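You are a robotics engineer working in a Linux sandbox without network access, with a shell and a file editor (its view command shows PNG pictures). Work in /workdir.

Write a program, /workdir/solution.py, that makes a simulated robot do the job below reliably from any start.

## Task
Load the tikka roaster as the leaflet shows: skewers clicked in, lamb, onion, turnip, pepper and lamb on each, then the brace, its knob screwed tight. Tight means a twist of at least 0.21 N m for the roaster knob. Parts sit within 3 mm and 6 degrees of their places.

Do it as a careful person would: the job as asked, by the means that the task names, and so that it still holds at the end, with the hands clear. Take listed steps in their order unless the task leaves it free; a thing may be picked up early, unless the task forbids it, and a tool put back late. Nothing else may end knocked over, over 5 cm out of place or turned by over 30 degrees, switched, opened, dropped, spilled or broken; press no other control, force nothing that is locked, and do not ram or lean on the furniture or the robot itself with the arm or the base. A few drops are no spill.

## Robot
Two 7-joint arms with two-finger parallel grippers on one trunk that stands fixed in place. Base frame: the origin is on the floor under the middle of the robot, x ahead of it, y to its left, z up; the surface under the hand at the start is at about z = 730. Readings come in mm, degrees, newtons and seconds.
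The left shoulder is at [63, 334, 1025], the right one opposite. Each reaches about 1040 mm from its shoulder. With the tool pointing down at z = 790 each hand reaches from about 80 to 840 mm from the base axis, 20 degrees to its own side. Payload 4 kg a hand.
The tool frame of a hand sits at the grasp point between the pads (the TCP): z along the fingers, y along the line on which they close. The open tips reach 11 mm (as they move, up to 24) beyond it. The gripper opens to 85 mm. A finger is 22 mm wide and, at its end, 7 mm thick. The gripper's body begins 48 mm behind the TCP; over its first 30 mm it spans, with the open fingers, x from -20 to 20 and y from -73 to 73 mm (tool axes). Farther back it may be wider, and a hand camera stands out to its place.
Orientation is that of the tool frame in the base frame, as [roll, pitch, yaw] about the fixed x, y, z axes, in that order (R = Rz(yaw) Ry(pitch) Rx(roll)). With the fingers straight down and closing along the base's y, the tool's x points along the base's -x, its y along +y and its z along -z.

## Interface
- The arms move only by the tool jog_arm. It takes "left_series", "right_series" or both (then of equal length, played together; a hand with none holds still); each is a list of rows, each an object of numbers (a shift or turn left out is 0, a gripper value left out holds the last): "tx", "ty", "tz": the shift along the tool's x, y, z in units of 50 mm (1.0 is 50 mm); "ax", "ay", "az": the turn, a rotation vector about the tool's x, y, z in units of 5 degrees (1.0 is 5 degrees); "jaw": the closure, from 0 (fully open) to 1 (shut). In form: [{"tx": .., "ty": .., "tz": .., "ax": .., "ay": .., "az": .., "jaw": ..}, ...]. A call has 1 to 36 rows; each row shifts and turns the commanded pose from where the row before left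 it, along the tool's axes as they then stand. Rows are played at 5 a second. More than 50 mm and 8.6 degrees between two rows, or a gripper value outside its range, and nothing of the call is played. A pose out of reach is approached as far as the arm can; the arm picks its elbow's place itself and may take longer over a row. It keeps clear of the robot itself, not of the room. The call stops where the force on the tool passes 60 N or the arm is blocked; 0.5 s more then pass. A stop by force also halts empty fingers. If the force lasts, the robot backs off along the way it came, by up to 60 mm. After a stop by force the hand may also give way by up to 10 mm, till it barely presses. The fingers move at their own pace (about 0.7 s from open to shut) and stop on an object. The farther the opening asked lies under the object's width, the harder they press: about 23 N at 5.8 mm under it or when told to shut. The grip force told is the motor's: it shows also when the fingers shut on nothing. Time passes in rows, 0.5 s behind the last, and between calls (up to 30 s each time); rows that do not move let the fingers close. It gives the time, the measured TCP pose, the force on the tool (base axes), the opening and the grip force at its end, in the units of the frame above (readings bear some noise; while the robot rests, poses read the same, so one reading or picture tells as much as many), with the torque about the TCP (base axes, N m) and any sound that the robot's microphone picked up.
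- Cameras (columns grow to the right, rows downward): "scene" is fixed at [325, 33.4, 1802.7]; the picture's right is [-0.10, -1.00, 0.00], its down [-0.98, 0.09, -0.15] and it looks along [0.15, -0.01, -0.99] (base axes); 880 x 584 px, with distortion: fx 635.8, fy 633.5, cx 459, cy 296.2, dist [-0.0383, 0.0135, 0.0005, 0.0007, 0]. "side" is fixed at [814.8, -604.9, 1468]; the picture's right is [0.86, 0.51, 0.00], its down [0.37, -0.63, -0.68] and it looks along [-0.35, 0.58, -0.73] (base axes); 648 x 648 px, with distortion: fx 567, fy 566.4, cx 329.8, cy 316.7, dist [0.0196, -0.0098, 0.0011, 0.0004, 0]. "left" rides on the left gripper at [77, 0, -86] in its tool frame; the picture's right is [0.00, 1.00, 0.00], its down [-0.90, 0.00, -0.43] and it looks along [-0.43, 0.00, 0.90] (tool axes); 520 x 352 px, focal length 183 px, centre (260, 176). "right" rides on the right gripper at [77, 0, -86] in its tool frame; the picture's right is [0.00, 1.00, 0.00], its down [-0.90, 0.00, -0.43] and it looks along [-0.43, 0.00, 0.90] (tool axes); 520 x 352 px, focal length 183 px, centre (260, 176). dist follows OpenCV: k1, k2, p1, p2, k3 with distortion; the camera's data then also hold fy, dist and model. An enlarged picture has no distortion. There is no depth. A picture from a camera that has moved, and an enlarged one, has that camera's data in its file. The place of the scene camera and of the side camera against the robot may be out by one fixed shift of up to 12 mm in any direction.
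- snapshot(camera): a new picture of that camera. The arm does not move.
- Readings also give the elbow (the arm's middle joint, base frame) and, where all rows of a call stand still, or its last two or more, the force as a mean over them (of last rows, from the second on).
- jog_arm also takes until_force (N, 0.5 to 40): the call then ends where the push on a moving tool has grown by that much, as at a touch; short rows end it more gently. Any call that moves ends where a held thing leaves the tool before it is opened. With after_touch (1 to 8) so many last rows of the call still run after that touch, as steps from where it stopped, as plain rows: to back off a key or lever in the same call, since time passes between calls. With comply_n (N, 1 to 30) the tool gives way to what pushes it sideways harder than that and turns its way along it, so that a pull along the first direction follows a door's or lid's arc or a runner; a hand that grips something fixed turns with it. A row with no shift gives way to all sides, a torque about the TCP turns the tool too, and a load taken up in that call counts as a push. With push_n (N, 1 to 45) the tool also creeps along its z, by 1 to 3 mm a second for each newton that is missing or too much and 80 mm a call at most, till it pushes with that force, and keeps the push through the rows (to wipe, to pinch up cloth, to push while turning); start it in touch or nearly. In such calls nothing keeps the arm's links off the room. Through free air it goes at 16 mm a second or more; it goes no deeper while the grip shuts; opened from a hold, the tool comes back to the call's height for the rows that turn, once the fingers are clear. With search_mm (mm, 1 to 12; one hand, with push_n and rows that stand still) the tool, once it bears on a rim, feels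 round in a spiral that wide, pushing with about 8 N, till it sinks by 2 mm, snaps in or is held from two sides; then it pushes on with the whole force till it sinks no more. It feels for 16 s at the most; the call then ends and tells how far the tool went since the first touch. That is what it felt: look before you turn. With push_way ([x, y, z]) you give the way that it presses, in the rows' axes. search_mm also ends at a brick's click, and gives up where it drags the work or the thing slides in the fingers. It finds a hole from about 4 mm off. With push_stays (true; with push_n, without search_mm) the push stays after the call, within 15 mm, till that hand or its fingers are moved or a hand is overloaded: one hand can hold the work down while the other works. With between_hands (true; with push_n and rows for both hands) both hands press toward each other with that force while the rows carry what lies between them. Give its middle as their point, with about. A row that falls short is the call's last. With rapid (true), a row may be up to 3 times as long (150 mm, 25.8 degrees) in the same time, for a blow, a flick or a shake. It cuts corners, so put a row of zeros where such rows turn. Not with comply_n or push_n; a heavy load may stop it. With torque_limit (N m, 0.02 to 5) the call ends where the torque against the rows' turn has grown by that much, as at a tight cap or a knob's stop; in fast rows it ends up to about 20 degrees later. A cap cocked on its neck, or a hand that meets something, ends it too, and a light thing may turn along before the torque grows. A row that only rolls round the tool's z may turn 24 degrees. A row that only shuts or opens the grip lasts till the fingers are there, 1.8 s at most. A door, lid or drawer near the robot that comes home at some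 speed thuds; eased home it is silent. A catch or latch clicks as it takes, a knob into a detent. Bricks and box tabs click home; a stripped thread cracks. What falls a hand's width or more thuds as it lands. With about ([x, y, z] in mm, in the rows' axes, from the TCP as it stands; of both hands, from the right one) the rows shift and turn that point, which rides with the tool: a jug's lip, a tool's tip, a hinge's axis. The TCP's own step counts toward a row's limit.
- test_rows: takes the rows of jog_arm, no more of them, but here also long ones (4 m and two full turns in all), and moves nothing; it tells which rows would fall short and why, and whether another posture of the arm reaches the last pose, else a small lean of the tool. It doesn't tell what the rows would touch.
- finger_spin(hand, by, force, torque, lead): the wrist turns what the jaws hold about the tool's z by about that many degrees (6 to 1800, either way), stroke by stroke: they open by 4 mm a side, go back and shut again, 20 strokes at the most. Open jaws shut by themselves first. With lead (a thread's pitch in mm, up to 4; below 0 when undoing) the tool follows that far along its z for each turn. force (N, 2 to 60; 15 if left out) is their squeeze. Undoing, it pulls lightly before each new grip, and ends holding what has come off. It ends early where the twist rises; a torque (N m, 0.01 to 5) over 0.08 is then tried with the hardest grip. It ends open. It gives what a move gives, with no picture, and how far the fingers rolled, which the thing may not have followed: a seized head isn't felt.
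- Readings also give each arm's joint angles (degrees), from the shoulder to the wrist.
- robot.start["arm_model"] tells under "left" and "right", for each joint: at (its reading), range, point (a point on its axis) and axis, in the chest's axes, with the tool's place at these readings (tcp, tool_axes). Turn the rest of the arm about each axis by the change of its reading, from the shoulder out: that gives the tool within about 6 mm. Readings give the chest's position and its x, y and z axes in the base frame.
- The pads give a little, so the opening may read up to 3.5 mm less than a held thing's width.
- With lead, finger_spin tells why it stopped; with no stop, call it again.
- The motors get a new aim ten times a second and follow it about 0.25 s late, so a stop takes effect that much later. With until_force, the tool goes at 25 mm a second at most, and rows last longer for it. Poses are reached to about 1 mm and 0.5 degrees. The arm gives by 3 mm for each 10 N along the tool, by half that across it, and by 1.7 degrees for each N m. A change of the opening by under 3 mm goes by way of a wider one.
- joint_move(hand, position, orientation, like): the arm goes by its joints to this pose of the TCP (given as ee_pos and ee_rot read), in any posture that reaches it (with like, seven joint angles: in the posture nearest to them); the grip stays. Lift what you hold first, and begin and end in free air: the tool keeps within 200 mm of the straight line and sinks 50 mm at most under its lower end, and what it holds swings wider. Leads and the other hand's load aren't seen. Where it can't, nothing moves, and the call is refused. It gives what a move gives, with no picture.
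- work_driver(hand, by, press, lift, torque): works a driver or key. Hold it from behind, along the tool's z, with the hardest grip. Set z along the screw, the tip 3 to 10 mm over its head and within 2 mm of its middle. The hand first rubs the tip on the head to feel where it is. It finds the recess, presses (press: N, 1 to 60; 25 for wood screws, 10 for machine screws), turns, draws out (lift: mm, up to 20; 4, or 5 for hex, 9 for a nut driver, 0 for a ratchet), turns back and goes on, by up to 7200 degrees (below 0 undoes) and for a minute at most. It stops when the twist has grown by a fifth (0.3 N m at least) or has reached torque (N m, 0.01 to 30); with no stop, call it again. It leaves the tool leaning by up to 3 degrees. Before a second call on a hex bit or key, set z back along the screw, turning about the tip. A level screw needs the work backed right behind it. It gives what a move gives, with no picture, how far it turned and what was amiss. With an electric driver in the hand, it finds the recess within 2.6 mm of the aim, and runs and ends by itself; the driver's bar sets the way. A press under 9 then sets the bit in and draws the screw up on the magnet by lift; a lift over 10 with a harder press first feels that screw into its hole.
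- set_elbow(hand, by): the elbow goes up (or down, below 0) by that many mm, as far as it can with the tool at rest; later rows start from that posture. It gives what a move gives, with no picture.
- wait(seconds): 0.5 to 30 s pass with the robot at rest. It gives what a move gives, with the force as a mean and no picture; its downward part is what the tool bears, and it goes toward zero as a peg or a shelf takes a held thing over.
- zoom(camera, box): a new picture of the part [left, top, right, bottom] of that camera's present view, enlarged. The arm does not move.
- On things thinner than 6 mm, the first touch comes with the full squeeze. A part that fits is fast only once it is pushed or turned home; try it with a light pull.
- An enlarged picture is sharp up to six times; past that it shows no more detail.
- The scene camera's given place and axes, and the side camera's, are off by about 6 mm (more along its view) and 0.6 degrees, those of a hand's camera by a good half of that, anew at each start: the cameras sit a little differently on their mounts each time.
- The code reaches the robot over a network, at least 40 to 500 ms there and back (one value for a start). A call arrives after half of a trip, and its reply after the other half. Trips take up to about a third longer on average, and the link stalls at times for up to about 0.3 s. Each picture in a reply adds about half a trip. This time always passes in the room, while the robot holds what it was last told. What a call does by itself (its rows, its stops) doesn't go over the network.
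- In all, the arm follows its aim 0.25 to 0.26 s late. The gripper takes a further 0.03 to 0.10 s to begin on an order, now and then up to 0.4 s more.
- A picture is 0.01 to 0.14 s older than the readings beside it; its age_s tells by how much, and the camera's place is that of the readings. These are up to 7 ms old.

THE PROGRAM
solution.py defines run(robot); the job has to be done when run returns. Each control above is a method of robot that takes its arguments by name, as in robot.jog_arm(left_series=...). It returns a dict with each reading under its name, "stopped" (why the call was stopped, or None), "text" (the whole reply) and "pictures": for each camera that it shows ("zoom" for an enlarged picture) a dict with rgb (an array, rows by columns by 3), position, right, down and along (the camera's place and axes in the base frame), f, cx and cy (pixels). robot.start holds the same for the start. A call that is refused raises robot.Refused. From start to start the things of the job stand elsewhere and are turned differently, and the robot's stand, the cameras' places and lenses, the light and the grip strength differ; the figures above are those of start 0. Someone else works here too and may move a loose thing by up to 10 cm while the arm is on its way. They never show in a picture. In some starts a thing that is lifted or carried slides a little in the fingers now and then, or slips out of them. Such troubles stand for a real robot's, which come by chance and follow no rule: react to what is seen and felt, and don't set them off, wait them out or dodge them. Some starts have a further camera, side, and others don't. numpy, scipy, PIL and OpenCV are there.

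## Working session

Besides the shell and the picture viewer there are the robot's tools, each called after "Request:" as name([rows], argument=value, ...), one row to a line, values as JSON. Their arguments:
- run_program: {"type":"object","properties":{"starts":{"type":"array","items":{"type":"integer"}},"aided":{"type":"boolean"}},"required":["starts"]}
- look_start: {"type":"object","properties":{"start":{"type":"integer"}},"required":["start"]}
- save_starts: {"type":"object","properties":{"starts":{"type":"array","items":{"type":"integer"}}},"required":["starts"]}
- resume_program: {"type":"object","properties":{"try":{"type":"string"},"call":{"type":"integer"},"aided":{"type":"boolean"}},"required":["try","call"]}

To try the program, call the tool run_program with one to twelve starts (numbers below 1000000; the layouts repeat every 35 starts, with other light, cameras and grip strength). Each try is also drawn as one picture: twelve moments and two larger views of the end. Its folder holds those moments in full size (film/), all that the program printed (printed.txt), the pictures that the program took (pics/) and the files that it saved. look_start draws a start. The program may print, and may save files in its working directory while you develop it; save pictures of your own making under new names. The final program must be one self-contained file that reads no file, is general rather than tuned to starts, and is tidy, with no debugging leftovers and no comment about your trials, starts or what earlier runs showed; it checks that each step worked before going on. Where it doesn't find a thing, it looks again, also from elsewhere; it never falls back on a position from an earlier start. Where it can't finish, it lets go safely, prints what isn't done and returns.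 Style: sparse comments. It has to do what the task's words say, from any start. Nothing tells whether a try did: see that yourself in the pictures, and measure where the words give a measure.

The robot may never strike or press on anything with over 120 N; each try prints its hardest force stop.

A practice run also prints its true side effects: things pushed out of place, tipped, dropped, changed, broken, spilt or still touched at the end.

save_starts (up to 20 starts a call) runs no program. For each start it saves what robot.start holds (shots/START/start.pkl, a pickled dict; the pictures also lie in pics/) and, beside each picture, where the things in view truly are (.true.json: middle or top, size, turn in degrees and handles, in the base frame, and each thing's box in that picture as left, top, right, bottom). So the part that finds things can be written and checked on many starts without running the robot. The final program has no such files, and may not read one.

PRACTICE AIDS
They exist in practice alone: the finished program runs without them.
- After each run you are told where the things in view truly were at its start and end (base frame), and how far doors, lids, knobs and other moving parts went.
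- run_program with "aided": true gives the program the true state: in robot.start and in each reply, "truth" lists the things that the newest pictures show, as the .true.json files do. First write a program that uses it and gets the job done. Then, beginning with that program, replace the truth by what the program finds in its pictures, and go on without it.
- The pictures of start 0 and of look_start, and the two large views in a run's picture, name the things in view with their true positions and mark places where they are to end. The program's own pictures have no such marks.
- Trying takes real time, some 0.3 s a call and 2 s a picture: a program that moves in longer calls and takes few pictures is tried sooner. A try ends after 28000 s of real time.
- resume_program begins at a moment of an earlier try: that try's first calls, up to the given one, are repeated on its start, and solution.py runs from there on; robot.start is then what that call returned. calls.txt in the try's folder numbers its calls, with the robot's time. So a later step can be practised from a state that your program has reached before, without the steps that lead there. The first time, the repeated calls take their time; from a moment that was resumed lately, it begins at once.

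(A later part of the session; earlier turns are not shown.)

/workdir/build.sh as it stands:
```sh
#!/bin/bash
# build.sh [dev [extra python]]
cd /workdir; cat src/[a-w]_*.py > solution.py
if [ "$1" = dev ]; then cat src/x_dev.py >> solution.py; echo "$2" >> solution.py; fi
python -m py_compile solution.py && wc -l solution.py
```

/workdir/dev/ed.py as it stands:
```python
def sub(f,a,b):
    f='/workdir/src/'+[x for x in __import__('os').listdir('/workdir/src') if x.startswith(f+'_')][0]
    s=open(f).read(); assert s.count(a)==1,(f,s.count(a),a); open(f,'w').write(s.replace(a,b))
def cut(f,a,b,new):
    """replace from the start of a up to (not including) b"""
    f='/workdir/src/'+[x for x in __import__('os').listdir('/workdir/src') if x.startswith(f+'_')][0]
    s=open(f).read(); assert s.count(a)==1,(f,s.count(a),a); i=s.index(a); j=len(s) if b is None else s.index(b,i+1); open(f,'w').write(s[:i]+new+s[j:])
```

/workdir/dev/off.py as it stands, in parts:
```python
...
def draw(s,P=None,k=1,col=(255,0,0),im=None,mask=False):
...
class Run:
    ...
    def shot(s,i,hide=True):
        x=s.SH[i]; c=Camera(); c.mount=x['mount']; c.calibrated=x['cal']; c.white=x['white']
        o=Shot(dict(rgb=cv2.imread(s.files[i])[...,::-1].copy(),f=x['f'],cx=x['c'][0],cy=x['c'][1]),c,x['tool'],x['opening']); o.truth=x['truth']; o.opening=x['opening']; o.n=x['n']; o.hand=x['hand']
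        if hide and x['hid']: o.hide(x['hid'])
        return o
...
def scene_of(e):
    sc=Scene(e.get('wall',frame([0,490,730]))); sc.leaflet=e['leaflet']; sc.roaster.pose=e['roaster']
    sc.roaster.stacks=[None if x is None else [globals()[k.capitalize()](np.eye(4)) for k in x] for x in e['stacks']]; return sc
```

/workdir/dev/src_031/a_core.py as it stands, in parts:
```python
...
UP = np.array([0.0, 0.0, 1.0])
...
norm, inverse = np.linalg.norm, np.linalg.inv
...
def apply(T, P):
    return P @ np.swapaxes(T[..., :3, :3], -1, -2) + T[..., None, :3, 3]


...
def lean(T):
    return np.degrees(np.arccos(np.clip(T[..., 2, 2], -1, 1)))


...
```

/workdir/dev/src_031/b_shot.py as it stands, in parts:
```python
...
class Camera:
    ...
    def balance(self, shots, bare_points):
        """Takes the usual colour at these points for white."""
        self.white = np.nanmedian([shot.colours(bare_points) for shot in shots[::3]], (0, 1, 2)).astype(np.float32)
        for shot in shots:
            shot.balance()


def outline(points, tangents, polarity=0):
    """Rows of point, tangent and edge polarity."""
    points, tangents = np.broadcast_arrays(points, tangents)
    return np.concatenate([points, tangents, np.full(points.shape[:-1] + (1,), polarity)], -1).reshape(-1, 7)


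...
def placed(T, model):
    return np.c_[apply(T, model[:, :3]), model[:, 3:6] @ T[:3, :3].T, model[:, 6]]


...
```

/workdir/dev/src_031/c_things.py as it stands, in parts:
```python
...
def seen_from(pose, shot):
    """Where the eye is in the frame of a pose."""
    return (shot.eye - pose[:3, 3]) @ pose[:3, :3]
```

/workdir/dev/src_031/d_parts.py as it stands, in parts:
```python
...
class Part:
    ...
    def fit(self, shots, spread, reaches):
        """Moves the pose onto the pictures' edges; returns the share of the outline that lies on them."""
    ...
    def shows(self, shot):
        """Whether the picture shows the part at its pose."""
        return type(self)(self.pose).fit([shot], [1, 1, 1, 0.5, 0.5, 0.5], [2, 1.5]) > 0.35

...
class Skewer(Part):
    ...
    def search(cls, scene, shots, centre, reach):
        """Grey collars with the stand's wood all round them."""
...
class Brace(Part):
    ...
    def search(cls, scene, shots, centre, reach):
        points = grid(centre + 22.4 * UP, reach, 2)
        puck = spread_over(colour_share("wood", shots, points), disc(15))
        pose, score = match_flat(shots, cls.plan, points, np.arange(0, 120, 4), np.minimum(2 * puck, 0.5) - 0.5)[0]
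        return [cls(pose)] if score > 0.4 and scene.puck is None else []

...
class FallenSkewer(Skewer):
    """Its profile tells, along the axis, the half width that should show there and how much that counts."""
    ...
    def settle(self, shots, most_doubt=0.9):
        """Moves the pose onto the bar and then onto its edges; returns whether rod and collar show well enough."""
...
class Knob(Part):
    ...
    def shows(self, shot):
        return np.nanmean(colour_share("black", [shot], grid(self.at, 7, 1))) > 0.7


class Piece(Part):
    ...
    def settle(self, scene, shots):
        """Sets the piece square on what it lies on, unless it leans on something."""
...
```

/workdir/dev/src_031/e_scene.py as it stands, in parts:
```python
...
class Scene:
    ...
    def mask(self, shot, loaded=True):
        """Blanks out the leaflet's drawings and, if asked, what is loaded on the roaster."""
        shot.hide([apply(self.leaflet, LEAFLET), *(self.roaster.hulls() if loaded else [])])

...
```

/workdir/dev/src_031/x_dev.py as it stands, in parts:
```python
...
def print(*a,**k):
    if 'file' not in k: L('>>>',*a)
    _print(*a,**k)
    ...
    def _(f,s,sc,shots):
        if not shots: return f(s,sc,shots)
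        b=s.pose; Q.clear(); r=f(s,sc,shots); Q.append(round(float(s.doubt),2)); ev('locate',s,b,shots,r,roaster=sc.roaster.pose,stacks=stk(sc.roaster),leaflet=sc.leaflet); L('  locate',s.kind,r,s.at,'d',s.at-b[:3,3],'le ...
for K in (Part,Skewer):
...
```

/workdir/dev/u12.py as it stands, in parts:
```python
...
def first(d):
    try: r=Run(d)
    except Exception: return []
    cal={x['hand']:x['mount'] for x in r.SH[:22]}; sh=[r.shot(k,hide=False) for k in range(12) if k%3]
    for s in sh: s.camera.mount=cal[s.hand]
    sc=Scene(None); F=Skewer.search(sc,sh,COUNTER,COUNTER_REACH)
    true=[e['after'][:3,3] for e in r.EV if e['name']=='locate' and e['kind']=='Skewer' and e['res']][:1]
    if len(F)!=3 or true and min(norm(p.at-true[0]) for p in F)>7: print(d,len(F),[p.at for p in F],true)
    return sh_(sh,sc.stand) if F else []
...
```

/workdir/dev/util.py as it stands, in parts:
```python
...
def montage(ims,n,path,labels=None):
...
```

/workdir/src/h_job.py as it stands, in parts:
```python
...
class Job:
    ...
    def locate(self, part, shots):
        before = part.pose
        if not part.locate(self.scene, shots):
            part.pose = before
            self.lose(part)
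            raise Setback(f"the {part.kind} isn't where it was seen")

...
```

```bash
cd /workdir && grep -vE 'swing|route|glide|roaster q' runs/031_start34/log.txt | cut -c1-190 | head -90
```

```text
   0.0    0 SURVEY
  57.0   34 calibrate True [0.74, 0.8] [570.1 130.  730. ] 60.1 [-2.1  0.2  1.5] [-0.2 -0.2 -0.4]
  88.1   48 calibrate True [0.82, 0.84] [570.2 130.1 730. ] 60.0 [-2.1 -0.7  1.4] [0.1 0.2 0.1]
  88.1   48   locate knob True [704.2 261.1 739. ] d [ 2.2  1.1 -5. ] lean 0 [0.81, 0.19]  pic 11
  88.1   48 stock ske[ 719 -170]0.0 ske[ 716 -120]0.0 ske[713 -70]0.0 lam[426 400]0.1 lam[654 502]0.1 lam[604 366]0.2 lam[430 284]0.2 lam[556 500]0.2 lam[656 258]0.3 oni[ 550 -242]0.1 oni[54
  88.1   48 CHOOSE Skewer [ 718.6 -169.9  761.7] doubt 0.00 lean 0 left 20
  88.1   48   picking skewer cost 0.65 r [ 716.8 -172.   867.2] h48 t20 open 20 held [-33.5  -0.  100.1] skew -0  1.6s
 113.9   54   locate skewer True [ 719.4 -170.7  761.8] d [ 0.8 -0.8  0.1] lean 3 [0.93, 0.9, 0.0]  pic 22
 113.9   54   picking skewer cost 0.49 r [ 712.6 -172.9  867.1] h46 t22 open 20 held [-33.5   0.  100.1] skew 0  1.5s
 118.5   57   locate skewer True [ 719.4 -170.7  761.9] d [-0.   0.   0.1] lean 3 [0.9, 0.94, 0.0]  pic 23
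 118.5   57   picking skewer cost 0.44 r [ 712.6 -173.   867.2] h46 t22 open 20 held [-33.5   0.  100.1] skew -0  1.6s
 124.9   60   at grip off [-0.1  0.4  0.3]
 126.4   61   grasp skewer w 4.8 F 39.3 force [-0.4  0.  -0.3]
 136.8   65 FORCED DROP skewer [597.8  84.1 900.4]
 138.1   66    jog_arm heard: thud | None [ 596.8   81.5 1006.3] F [-0.1  0.3 -0.8]
 138.1   66 >>> Trying again: the skewer left the fingers.
 140.6   68 LOOK skewer [597.6  84.2 900.5]
 162.0   81   found FallenSkewer[589  94 823]0.8 FallenSkewer[621   1 742]0.9 Skewer[ 718 -124  762]0.0 Skewer[712 -74 762]0.0 pic 24 43s
 162.0   81 CHOOSE Skewer [ 717.6 -123.8  761.7] doubt 0.00 lean 0 left 20
 162.0   81   picking skewer cost 0.67 r [ 715.9 -125.9  867.2] h51 t20 open 20 held [-33.5   0.  100.1] skew 0  2.0s
 175.4   87   locate skewer True [ 716.9 -121.   761.7] d [-0.8  2.8  0. ] lean 0 [0.91, 0.89, 0.0]  pic 30
 175.4   87   picking skewer cost 0.66 r [ 714.6 -122.8  867.2] h45 t20 open 20 held [-33.5   0.  100.1] skew -0  2.4s
 179.7   90   locate skewer True [ 716.7 -120.9  761.8] d [-0.1  0.   0. ] lean 0 [0.85, 0.96, 0.0]  pic 31
 179.7   90   picking skewer cost 0.56 r [ 714.4 -122.5  867.3] h45 t20 open 20 held [-33.5   0.  100.1] skew 0  2.7s
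 187.6   94   at grip off [-1.5 -1.  -1.6]
 189.2   95   grasp skewer w 4.6 F 38.6 force [-0.6  0.5  1.3]
 214.4  104    jog_arm heard: snap | stopped in row 22 (right hand): touch [511.1 127.3 868.3] F [-1.7 -0.6  1.7]
 214.4  104   enter skewer True r [511.  126.7 866.6] h45 t20 want 0 got 1.7 side [-0.4 -0.2] [0.1 0.6] F [-1.7 -0.6  1.7] sq 39
 219.6  108   confirm skewer True [0.75, 0.93] pic 34
 219.6  108 CHOOSE Skewer [712.4 -74.  761.7] doubt 0.00 lean 0 left 19
 219.6  108   picking skewer cost 1.10 r [710.2 -75.6 867.2] h36 t20 open 20 held [-33.5   0.  100.1] skew 0  2.3s
 224.2  113   locate skewer True [712.5 -71.4 761.7] d [0.1 2.6 0. ] lean 3 [0.92, 0.89, 0.0]  pic 37
 224.2  113   picking skewer cost 1.15 r [705.5 -73.8 867. ] h30 t22 open 20 held [-33.5   0.  100.1] skew 0  1.3s
 228.8  116   locate skewer True [712.4 -71.3 761.8] d [-0.1  0.1  0. ] lean 3 [0.84, 0.91, 0.0]  pic 38
 228.8  116   picking skewer cost 1.12 r [705.  -72.7 867. ] h31 t22 open 20 held [-33.5  -0.  100.1] skew 0  1.1s
 236.8  120   at grip off [0.7 0.6 0.2]
 238.3  121   grasp skewer w 4.7 F 38.7 force [-0.1 -1.1  0. ]
 267.5  133    jog_arm heard: snap | stopped in row 25 (right hand): touch [597.2 177.5 868.3] F [-1.1  0.2 -0.2]
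 267.5  133   enter skewer True r [596.8 177.2 868.2] h45 t20 want 0 got 0.1 side [ 0.1 -0.5] [0.4 0.3] F [-1.1  0.2 -0.2] sq 39
 273.2  137   confirm skewer True [0.74, 0.86] pic 41
 273.2  137 CHOOSE FallenSkewer [595.   84.4 769.5] doubt 0.76 lean 12 left 18
 273.2  137   picking skewer cost 1.04 r [591.1  86.4 819.3] h109 t44 open 20 held [-36.9   0.   33.8] skew -0  13.8s
 285.8  143   locate skewer False [595.1  85.2 771.8] d [0.1 0.7 2.3] lean 11 [1.43]  pic 44
 285.8  143 >>> Trying again: the skewer isn't where it was seen.
 285.8  143 LOOK skewer [588.8  93.6 823.4]
 312.0  156   found FallenSkewer[590  94 821]1.0 FallenSkewer[621   2 740]0.9 pic 45 32s
 312.0  156 SURVEY
 341.9  177   locate knob True [704.2 260.9 739.3] d [ 0.2  0.9 -4.7] lean 0 [0.69, 0.31]  pic 60
 341.9  177 stock ske[596  85]0.8 ske[567  -3]0.9 lam[556 502]0.1 lam[428 286]0.1 lam[424 402]0.1 lam[654 504]0.1 lam[656 258]0.2 lam[606 372]0.3 oni[ 552 -238]0.1 oni[544  -4]0.1 oni[ 378 -
 341.9  177 CHOOSE FallenSkewer [566.9  -2.7 747.7] doubt 0.87 lean 98 left 18
 341.9  177   picking skewer cost 6.60 r [613.8  -1.7 758.7] h5 t-8 open 20 held [-45.   -0.   17.4] skew 0  17.5s
 385.5  185   locate skewer True [555.    1.9 748.1] d [-11.9   4.7   0.4] lean 97 [0.87]  pic 63
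 385.5  185   picking skewer cost 7.52 r [602.3   1.6 765.2] h-1 t-7 open 20 held [-45.   -0.   22.5] skew 0  14.0s
 405.3  188   locate skewer True [552.8   2.  748.8] d [-2.2  0.   0.7] lean 85 [0.9]  pic 64
 405.3  188   picking skewer cost 5.30 r [666.6   0.6 766.7] h-1 t5 open 20 held [-115.   -0.    8.] skew 0  17.9s
 435.6  192   at grip off [1.  0.3 0.9]
 438.6  194   grasp skewer w 19.9 F 0.0 force [-1.   0.2 -0.4]
 438.6  194 >>> Trying again: the fingers missed the skewer.
 442.1  195 SURVEY
 465.6  217   locate knob True [704.5 261.5 739.3] d [ 2.5  1.5 -4.7] lean 0 [0.81, 0.19]  pic 76
 465.6  217 stock ske[596  85]0.8 ske[553   2]0.9 lam[428 404]0.1 lam[654 504]0.1 lam[430 284]0.2 lam[556 500]0.2 lam[658 258]0.2 lam[606 372]0.3 oni[ 550 -240]0.1 oni[542  -6]0.2 oni[ 376 -
 465.6  217 SURVEY
 515.5  239   locate knob True [704.1 260.8 738.5] d [ 0.1 -1.2 -5.5] lean 0 [0.81, 0.19]  pic 88
 515.5  239 stock ske[596  85]0.8 ske[553   2]0.9 lam[556 498]0.1 lam[652 506]0.1 lam[426 402]0.2 lam[430 284]0.2 lam[606 368]0.3 lam[656 258]0.3 oni[ 378 -132]0.1 oni[ 548 -238]0.1 oni[544 
 515.5  239 CHOOSE FallenSkewer [595.8  84.8 767.4] doubt 1.01 lean 11 left 18
 515.5  239   picking skewer cost 2.79 r [588.4  85.2 801.8] h67 t51 open 20 held [-24.6   0.   25.2] skew 0  19.3s
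 557.4  247   locate skewer False [591.4  87.4 796.4] d [-4.5  2.6 29. ] lean 10 [1.56]  pic 91
 557.4  247 >>> Trying again: the skewer isn't where it was seen.
 557.4  247 SURVEY
 582.0  268 LOOK skewer [590.2  93.8 821.4]
 607.5  282   found FallenSkewer[590  94 822]1.3 FallenSkewer[608   1 754]1.1 pic 104 18s
 607.5  282 SURVEY
 635.5  303   locate knob True [704.1 261.2 739.1] d [ 0.1  1.2 -4.9] lean 0 [0.75, 0.25]  pic 119
 635.5  303 stock ske[596  85]0.8 ske[553   2]0.9 lam[556 502]0.1 lam[428 286]0.1 lam[426 400]0.1 lam[654 504]0.1 lam[656 258]0.2 lam[606 370]0.3 oni[ 552 -238]0.1 oni[544  -4]0.1 oni[ 378 -
 635.5  303 CHOOSE FallenSkewer [552.8   2.  748.8] doubt 1.15 lean 85 left 18
 635.5  303   picking skewer cost 5.94 r [666.4  -3.1 768.9] h-1 t5 open 20 held [-115.     0.    10.8] skew 0  19.5s
 678.3  311   locate skewer False [548.8  -4.9 744.5] d [-4.  -6.9 -4.3] lean 68 [1.23]  pic 122
 678.3  311 >>> Trying again: the skewer isn't where it was seen.
 678.3  311 LOOK skewer [607.5   1.3 753.6]
 700.0  323   found FallenSkewer[589  94 824]1.1 pic 123 17s
 700.0  323 SURVEY
 730.4  344   locate knob True [704.4 261.3 738.9] d [ 2.4  1.3 -5.1] lean 0 [0.81, 0.19]  pic 138
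 730.4  344 stock ske[595  85]0.6 lam[428 402]0.1 lam[654 504]0.1 lam[556 500]0.2 lam[430 284]0.2 lam[604 368]0.2 lam[658 258]0.2 oni[ 550 -240]0.1 oni[544  -6]0.2 oni[ 376 -132]0.4 tur[ 818
 730.4  344 CHOOSE FallenSkewer [595.2  84.9 769.8] doubt 1.12 lean 11 left 18
 730.4  344   picking skewer cost 3.99 r [593.4  86.4 818.6] h120 t54 open 20 held [-40.8  -0.   27. ] skew -0  17.1s
 774.1  352   locate skewer True [594.8  86.3 746. ] d [ -0.4   1.4 -23.8] lean 9 [0.88]  pic 141
 774.1  352   picking skewer cost 3.15 r [594.   86.4 794.9] h120 t56 open 20 held [-40.8   0.   27. ] skew 0  15.5s
 794.7  355   locate skewer False [595.2  86.3 747.6] d [0.3 0.  1.6] lean 8 [1.31]  pic 142
 794.7  355 >>> Trying again: the skewer isn't where it was seen.
 798.6  356 LOOK skewer [590.1  93.5 800.3]
```

```bash
cd /workdir && grep -vE 'swing|route|glide|roaster q' runs/031_start34/log.txt | cut -c1-190 | tail -n +91; cat dev/off.py | head -80; cat dev/s38.py
```

```text
 823.2  369   found FallenSkewer[590  94 822]1.5 pic 143 18s
 823.2  369 SURVEY
 851.6  389   locate knob True [704.2 261.  738.6] d [ 0.2 -1.  -5.4] lean 0 [0.76, 0.24]  pic 158
 851.6  389 stock ske[596  85]0.8 lam[556 500]0.1 lam[652 506]0.1 lam[426 400]0.2 lam[430 284]0.2 lam[606 368]0.3 lam[656 258]0.3 oni[ 378 -132]0.1 oni[ 550 -242]0.1 oni[544  -6]0.2 tur[ 818
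 851.6  389 LOOK skewer [570.5 129.7 730. ]
 897.1  403   found FallenSkewer[590  94 823]1.5 pic 159 26s
 897.1  403 CHOOSE FallenSkewer [595.6  85.  768.6] doubt 1.47 lean 11 left 18
 897.1  403   picking skewer cost 4.06 r [588.9  89.5 820.1] h76 t23 open 20 held [-22.5  -0.   47. ] skew -0  16.6s
 924.0  408   locate skewer True [595.5  85.  763.1] d [-0.1  0.  -5.5] lean 11 [0.71]  pic 165
 924.0  408   picking skewer cost 3.85 r [588.7  89.3 814.5] h76 t23 open 20 held [-22.5   0.   47. ] skew -0  17.1s
 946.9  411   locate skewer True [595.8  84.8 769.9] d [ 0.3 -0.2  6.8] lean 12 [0.72]  pic 166
 946.9  411   picking skewer cost 4.00 r [588.6  89.7 821.3] h76 t23 open 20 held [-22.5  -0.   47. ] skew -0  17.8s
 974.9  415   at grip off [-0.6  1.2  0.5]
 976.4  416   grasp skewer w 4.7 F 38.7 force [-1.   0.1  0.1]
 983.0  419   watching 1.0 l [ 346.5   80.5 1153.3] h-135 t-30 holder [ 539.2   12.3 1018. ] h75 t30
 994.1  425   follow skewer 2 SLID d [30.1 -0.  -4.8] turn [  0.  -25.5  -0.1] []  pic 168
1003.9  428   watching 1.2 l [ 345.1  138.1 1125.2] h-135 t-45 holder [ 558.3   85.5 1007.3] h75 t4
1013.9  434   follow skewer 2 SLID d [-0.9  0.   2.1] turn [-0.  1.  0.] []  pic 170
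1022.9  437   watching 0.8 l [ 354.5   50.3 1125.4] h-135 t-45 holder [ 570.2    3.1 1020.3] h90 t31
1033.6  443   follow skewer 2 SLID d [-0.7  0.   0.9] turn [ 0. -0. -0.] []  pic 172
1056.8  451    jog_arm heard: snap | stopped in row 22 (right hand): touch [598.2  78.1 818.8] F [-2.7 -3.8  2.5]
1056.8  451   enter skewer True r [598.   78.4 816.4] h90 t29 want 0 got 2.4 side [-0.   0.1] [ 0.2 -0.3] F [-2.7 -3.8  2.5] sq 38
1062.9  455   confirm skewer True [0.8, 0.75] pic 175
1062.9  455 >>> Stopped: ONLY done.
1068.7  457 >>> Not done: lamb, lamb, lamb, onion, onion, onion, turnip, turnip, turnip, pepper, pepper, pepper, lamb, lamb, lamb, brace, knob
1068.7  457 END real 1101
import sys,os,glob,pickle,json,time,warnings
sys.path.insert(0,'/workdir/dev')
from util import montage,gam,data
import numpy as np
np.set_printoptions(suppress=True,precision=2,linewidth=170)
for f in sorted(glob.glob('/workdir/src/[a-w]_*.py')): exec(compile(open(f).read(),f,'exec'))
warnings.simplefilter('ignore')
RUNS=sorted(glob.glob('/workdir/runs/01[34]_*'))
def shots(d,cal=True):
    S,L=data(d); cams={h:Camera() for h in ('left','right')}; out=[]
    if cal and os.path.exists(d+'/mount.pkl'):
        for h,m in pickle.load(open(d+'/mount.pkl','rb')).items(): cams[h].mount=m; cams[h].calibrated=True
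    for h in cams:
        G=grid(np.array([380,100,730.]),(110,330),8); cams[h].white=np.nanmedian(np.vstack([Shot(c,cams[h],c['T'],c['w']).colours(G).reshape(-1,3) for c in S if c['hand']==h and c['tag']=='survey']),0).astype(np.float32)
    for c in S:
        if c['hand']=='scene': continue
        s=Shot(c,cams[c['hand']],c['T'],c['w']); s.tag=c['tag']; s.hand=c['hand']; s.thing=c.get('thing'); s.truth=c['truth']; out.append(s)
    return out,cams,[c['truth'] for c in S if c['hand']=='scene']
def draw(s,P=None,k=1,col=(255,0,0),im=None,mask=False):
    if im is None:
        im=gam(s.rgb).copy()
        if mask: im[np.isnan(s.log[...,0])]+=np.uint8([0,40,0])
        im=cv2.resize(im,None,fx=k,fy=k,interpolation=cv2.INTER_AREA if k<1 else cv2.INTER_CUBIC)
    if P is not None:
        for u in s.project(np.asarray(P)[...,:3].reshape(-1,3)):
            if np.isfinite(u).all() and abs(u).max()<5000: cv2.circle(im,tuple(np.int32((u*k-.5)*16)),12,col,-1,cv2.LINE_AA,4)
    return im
class Run:
    def __init__(s,d):
        s.d=d=d if '/' in d else '/workdir/runs/'+d.replace('_','_start'); s.SH,s.EV,s.CALLS=pickle.load(open(d+'/dev.pkl','rb'))
        s.files=sorted([f for f in glob.glob(d+'/pics/*.png') if '/000_' not in f],key=lambda f:int(os.path.basename(f).split('_')[0])); s.name=d.split('start')[1]
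    def shot(s,i,hide=True):
        x=s.SH[i]; c=Camera(); c.mount=x['mount']; c.calibrated=x['cal']; c.white=x['white']
        o=Shot(dict(rgb=cv2.imread(s.files[i])[...,::-1].copy(),f=x['f'],cx=x['c'][0],cy=x['c'][1]),c,x['tool'],x['opening']); o.truth=x['truth']; o.opening=x['opening']; o.n=x['n']; o.hand=x['hand']
        if hide and x['hid']: o.hide(x['hid'])
        return o
def runs(p): return [Run(d) for d in sorted(glob.glob('/workdir/runs/%s_*'%p),key=lambda d:int(d.split('start')[1]))]
KINDS={k.__name__:k for k in (Skewer,Brace,Knob,*FOODS,FallenSkewer,FallenBrace)}
def near(truth,kind,at): return min([t for t in truth if kind.lower() in t['name']],key=lambda t:norm(t['centre']-at))
def rebuild(e):
    d=e['scene']; sc=Scene(None); sc.__dict__.update(d); r=Roaster(); r.__dict__.update(d['roaster'])
    r.stacks=[None if x is None else [globals()[k.capitalize()](np.eye(4)) for k in x] for x in r.stacks]; sc.roaster=r; sc.parts=[]; sc.misses=[]
    for k,v in d['parts']:
        p=KINDS[k](v['pose']); p.__dict__.update({a:b for a,b in v.items() if a in('doubt','floors','bumps')}); sc.parts.append(p)
    rd=dict(e['readings']); arms=[Arm(None,rd,n) for n in('right','left')]
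    return sc,arms,Planner(sc,arms),sc.parts[e['part']]
def ptxt(T): return '%s h%.0f t%.0f'%(T[:3,3].round(),bearing(T[:3,0]),np.degrees(np.arctan2(T[2,0],-T[2,2])))

def scene_of(e):
    sc=Scene(e.get('wall',frame([0,490,730]))); sc.leaflet=e['leaflet']; sc.roaster.pose=e['roaster']
    sc.roaster.stacks=[None if x is None else [globals()[k.capitalize()](np.eye(4)) for k in x] for x in e['stacks']]; return sc
import cv2,glob,os,sys,numpy as np
from util import montage
ims=[]
for a in sys.argv[3:]:
    n,p=a.split(':')
    f=sorted([f for f in glob.glob('/workdir/runs/%s/pics/*.png'%n.replace('_','_start')) if '/000_' not in f],key=lambda f:int(os.path.basename(f).split('_')[0]))
    for i in map(int,p.split(',')):
        im=cv2.imread(f[i-1])[...,::-1]; im=np.uint8(255*(im/255.)**0.8); w=int(sys.argv[2]); im=cv2.resize(im,(w,w*352//520),interpolation=cv2.INTER_AREA); cv2.putText(im,str(i),(2,14),0,.5,(255,255,0)); ims.append(im)
montage(ims,int(sys.argv[1]),'/workdir/v/a.png')
```

```bash
cd /workdir/dev && export OMP_NUM_THREADS=1 OPENBLAS_NUM_THREADS=1 && cat > u14.py <<'EOF'
from off import *
r=Run('031_34'); ims=[]
for e in r.EV:
    if e['name']=='locate' and e['kind']=='FallenSkewer' and e['shots'][-1] in (44,64,142,166):
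        for i in e['shots'][:2] if e['shots'][-1] in (44,) else e['shots'][-1:]:
            s=r.shot(i,False); P=apply(e['after'],np.outer([-29,-13,0,65,130],UP))
            im=draw(s,P,k=520/s.rgb.shape[1]); cv2.putText(im,str(i),(2,14),0,.5,(255,255,0)); ims.append(im)
s=r.shot(24,False); ims.append(draw(s,None,k=520/s.rgb.shape[1]))
montage(ims,3,'/workdir/v/a.png')
EOF
python u14.py
```

```text
(no output)
```

View /workdir/v/a.png

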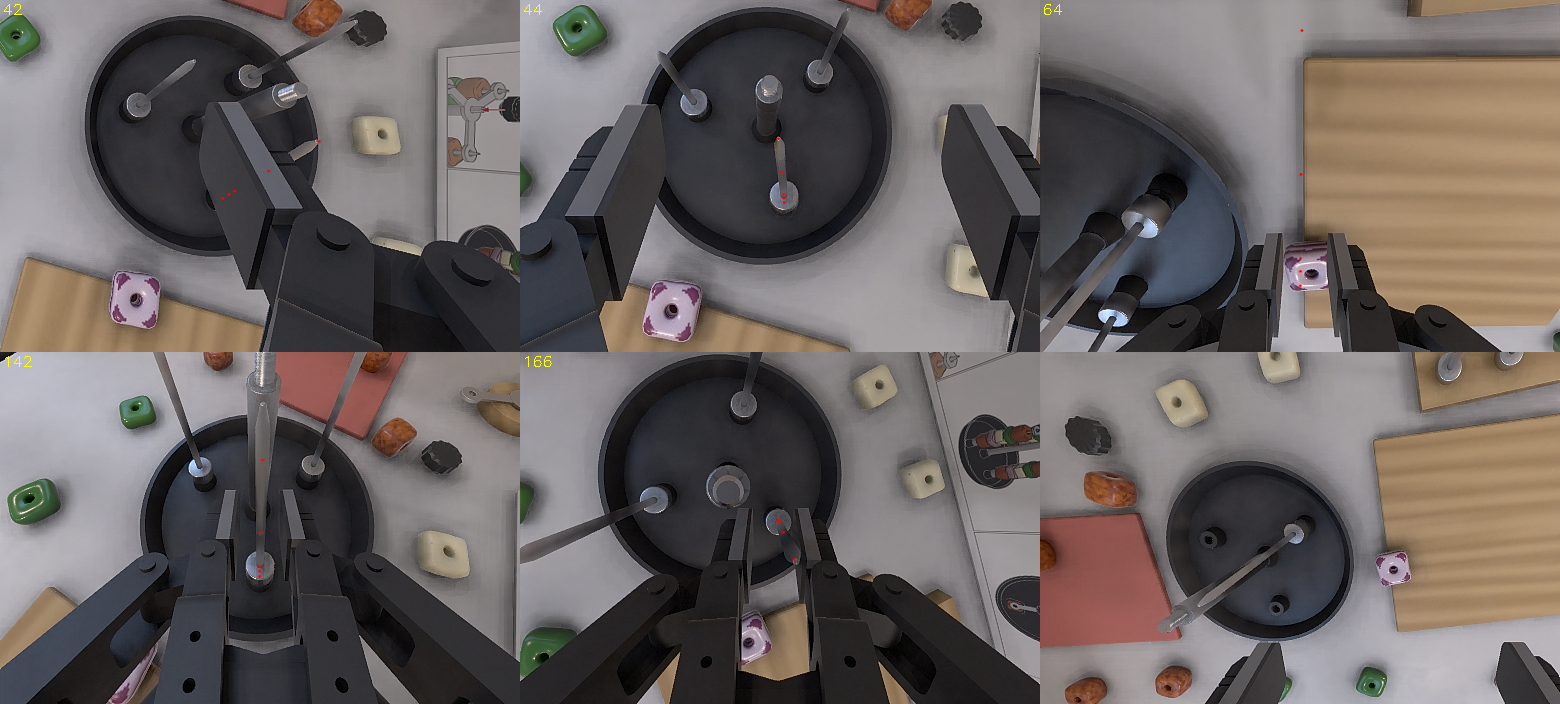

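```bash
cd /workdir/dev && export OMP_NUM_THREADS=1 OPENBLAS_NUM_THREADS=1 && cat > u15.py <<'EOF'
from off import *
ims=[]
for p in ('022','023','024','025','026','027','028','030','031'):
    for d in sorted(glob.glob('/workdir/runs/%s_*'%p)):
        if not os.path.exists(d+'/dev.pkl'): continue
        r=Run(d)
        for e in r.EV:
            if e['name']=='locate' and e['kind']=='FallenSkewer' and lean(e['before'])<50:
                S=[r.shot(i) for i in e['shots']]
                k=Skewer(e['before']); q=k.fit(S,[2,2,0.5,1.5,1.5,0.01],[3,2,1.5,1]); sh=k.shows(S[-1])
                print(p,r.name,e['shots'],e['res'],e['before'][:3,3].round(),'lean %.0f'%lean(e['before']),'q %.2f'%q,sh,(k.pose-e['before'])[:3,3],'%.0f'%lean(k.pose),'| was',(e['after']-e['before'])[:3,3].round(),flush=True)
                s=r.shot(e['shots'][-1],False); im=draw(s,placed(k.pose,k.outline(seen_from(k.pose,s))),k=390/s.rgb.shape[1]); cv2.putText(im,'%s %s %d %.2f'%(p,r.name,e['shots'][-1],q),(2,14),0,.5,(255,255,0)); ims.append(im)
montage(ims[:24],4,'/workdir/v/a.png')
EOF
python u15.py
```

```text
024 14 [28, 30] True [619.  33. 769.] lean 14 q 0.89 True [ 0.41 -0.08 -0.02] 15 | was [ 1. -0. -2.]
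024 14 [28, 30, 31] True [620.  33. 767.] lean 15 q 0.78 False [-0.47  0.42  0.18] 15 | was [ 0.  0. -3.]
024 3 [178, 180] False [620. 145. 783.] lean 9 q 0.14 False [ 0.71  1.28 -0.14] 9 | was [-11.   2. -25.]
024 3 [244, 246] False [619. 145. 783.] lean 9 q 0.17 False [-0.13 -0.73  0.09] 10 | was [  6. -11.  -7.]Traceback (most recent call last):
  File "/workdir/dev/u15.py", line 6, in <module>
    r=Run(d)
  File "/workdir/dev/off.py", line 30, in __init__
    s.d=d=d if '/' in d else '/workdir/runs/'+d.replace('_','_start'); s.SH,s.EV,s.CALLS=pickle.load(open(d+'/dev.pkl','rb'))
                                                                                         ~~~~~~~~~~~^^^^^^^^^^^^^^^^^^^^^^^^^
EOFError: Ran out of input
```

```bash
cd /workdir/dev && export OMP_NUM_THREADS=1 OPENBLAS_NUM_THREADS=1 && sed -i "s|if not os.path.exists(d+'/dev.pkl'): continue|if not os.path.exists(d+'/dev.pkl') or not os.path.getsize(d+'/dev.pkl'): continue|" u15.py && python u15.py
```

```text
024 14 [28, 30] True [619.  33. 769.] lean 14 q 0.89 True [ 0.41 -0.08 -0.02] 15 | was [ 1. -0. -2.]
024 14 [28, 30, 31] True [620.  33. 767.] lean 15 q 0.78 False [-0.47  0.42  0.18] 15 | was [ 0.  0. -3.]
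024 3 [178, 180] False [620. 145. 783.] lean 9 q 0.14 False [ 0.71  1.28 -0.14] 9 | was [-11.   2. -25.]
024 3 [244, 246] False [619. 145. 783.] lean 9 q 0.17 False [-0.13 -0.73  0.09] 10 | was [  6. -11.  -7.]Traceback (most recent call last):
  File "/workdir/dev/u15.py", line 6, in <module>
    r=Run(d)
  File "/workdir/dev/off.py", line 30, in __init__
    s.d=d=d if '/' in d else '/workdir/runs/'+d.replace('_','_start'); s.SH,s.EV,s.CALLS=pickle.load(open(d+'/dev.pkl','rb'))
                                                                                         ~~~~~~~~~~~^^^^^^^^^^^^^^^^^^^^^^^^^
EOFError: Ran out of input
```

View /workdir/v/a.png

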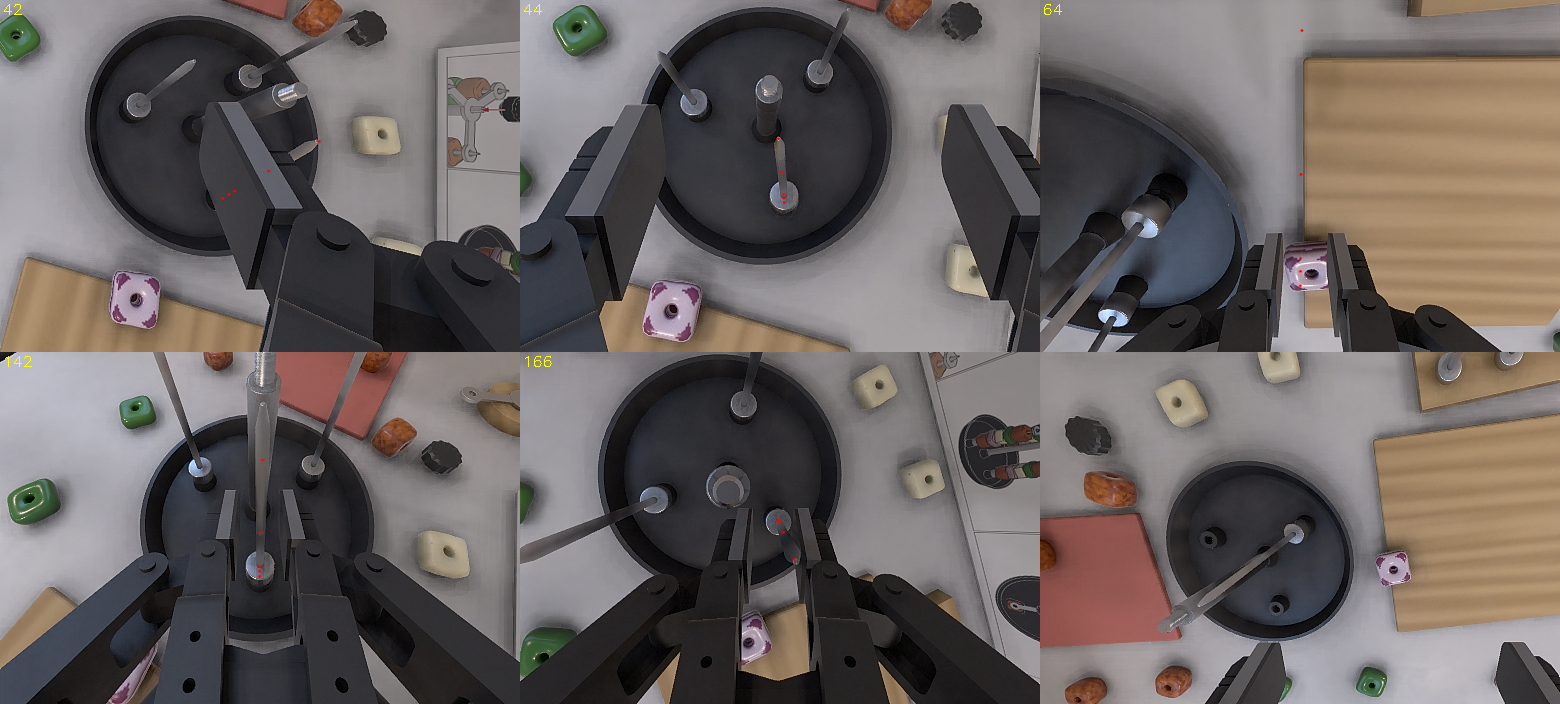

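```bash
cd /workdir/dev && export OMP_NUM_THREADS=1 OPENBLAS_NUM_THREADS=1 && python - <<'EOF'
s=open('u15.py').read()
s=s.replace("        r=Run(d)\n","        try: r=Run(d)\n        except Exception: continue\n")
open('u15.py','w').write(s)
EOF
python u15.py
```

```text
024 14 [28, 30] True [619.  33. 769.] lean 14 q 0.89 True [ 0.41 -0.08 -0.02] 15 | was [ 1. -0. -2.]
024 14 [28, 30, 31] True [620.  33. 767.] lean 15 q 0.78 False [-0.47  0.42  0.18] 15 | was [ 0.  0. -3.]
024 3 [178, 180] False [620. 145. 783.] lean 9 q 0.14 False [ 0.71  1.28 -0.14] 9 | was [-11.   2. -25.]
024 3 [244, 246] False [619. 145. 783.] lean 9 q 0.17 False [-0.13 -0.73  0.09] 10 | was [  6. -11.  -7.]
031 34 [42, 44] False [595.  84. 770.] lean 12 q 0.89 True [ 0.58  0.65 -0.1 ] 11 | was [0. 1. 2.]
031 34 [89, 91] False [596.  85. 767.] lean 11 q 0.84 True [-0.35  0.45 -0.12] 11 | was [-4.  3. 29.]
031 34 [139, 141] True [595.  85. 770.] lean 11 q 0.97 True [ 0.4  -0.3  -0.09] 11 | was [ -0.   1. -24.]
031 34 [139, 141, 142] False [595.  86. 746.] lean 9 q 0.59 True [ 0.56 -0.75  0.19] 10 | was [0. 0. 2.]
031 34 [163, 165] True [596.  85. 769.] lean 11 q 0.89 True [ 0.37  0.25 -0.02] 11 | was [-0.  0. -6.]
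031 34 [163, 165, 166] True [596.  85. 763.] lean 11 q 0.66 True [ 0.64 -0.51  0.2 ] 11 | was [ 0. -0.  7.]
```

```bash
cd /workdir/dev && cat > e32.py <<'EOF'
from ed import *
sub('d','''        for shot in shots:
            scene.mask(shot)
        found = [part for part in self.search(scene, shots, self.middle, 100) if norm((part.middle - self.middle)[:2]) < 50]
        if self.settle(shots, 1.05 + 0.1 * (len(shots) > 2)):
            found.append(self)
''','''        """One that stands steeply is seen end-on, and is known by the top of its collar."""
        for shot in shots:
            scene.mask(shot)
        found = [Skewer(self.pose)]
        if lean(self.pose) > 30 or found[0].fit(shots, [2, 2, 0.5, 1.5, 1.5, 0.01], [3, 2, 1.5, 1]) < 0.7:
            found = self.search(scene, shots, self.middle, 100)
            found = [part for part in found if norm((part.middle - self.middle)[:2]) < 50]
            if self.settle(shots, 1.05 + 0.1 * (len(shots) > 2)):
                found.append(self)
''')
EOF
python e32.py && cd .. && awk 'length>125' src/[a-h]_*.py; ./build.sh; cp -r src dev/src_032; cd dev; export OMP_NUM_THREADS=1 OPENBLAS_NUM_THREADS=1; cat > u16.py <<'EOF'
from off import *
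r=Run('031_34')
for e in r.EV:
    if e['name']=='locate' and e['kind']=='FallenSkewer' and e['shots'][-1] in (44,91,141):
        S=[r.shot(i) for i in e['shots']]; k=FallenSkewer(e['before']); print(k.locate(scene_of(e),S),k.at,lean(k.pose),len(k.bumps))
EOF
python u16.py
```

```text
2327 solution.py
True [595.62  85.08 769.42] 11.188342827700406 0
True [595.5   85.27 767.32] 11.210450292460541 40
True [595.61  84.63 769.67] 11.342368898525963 3
```

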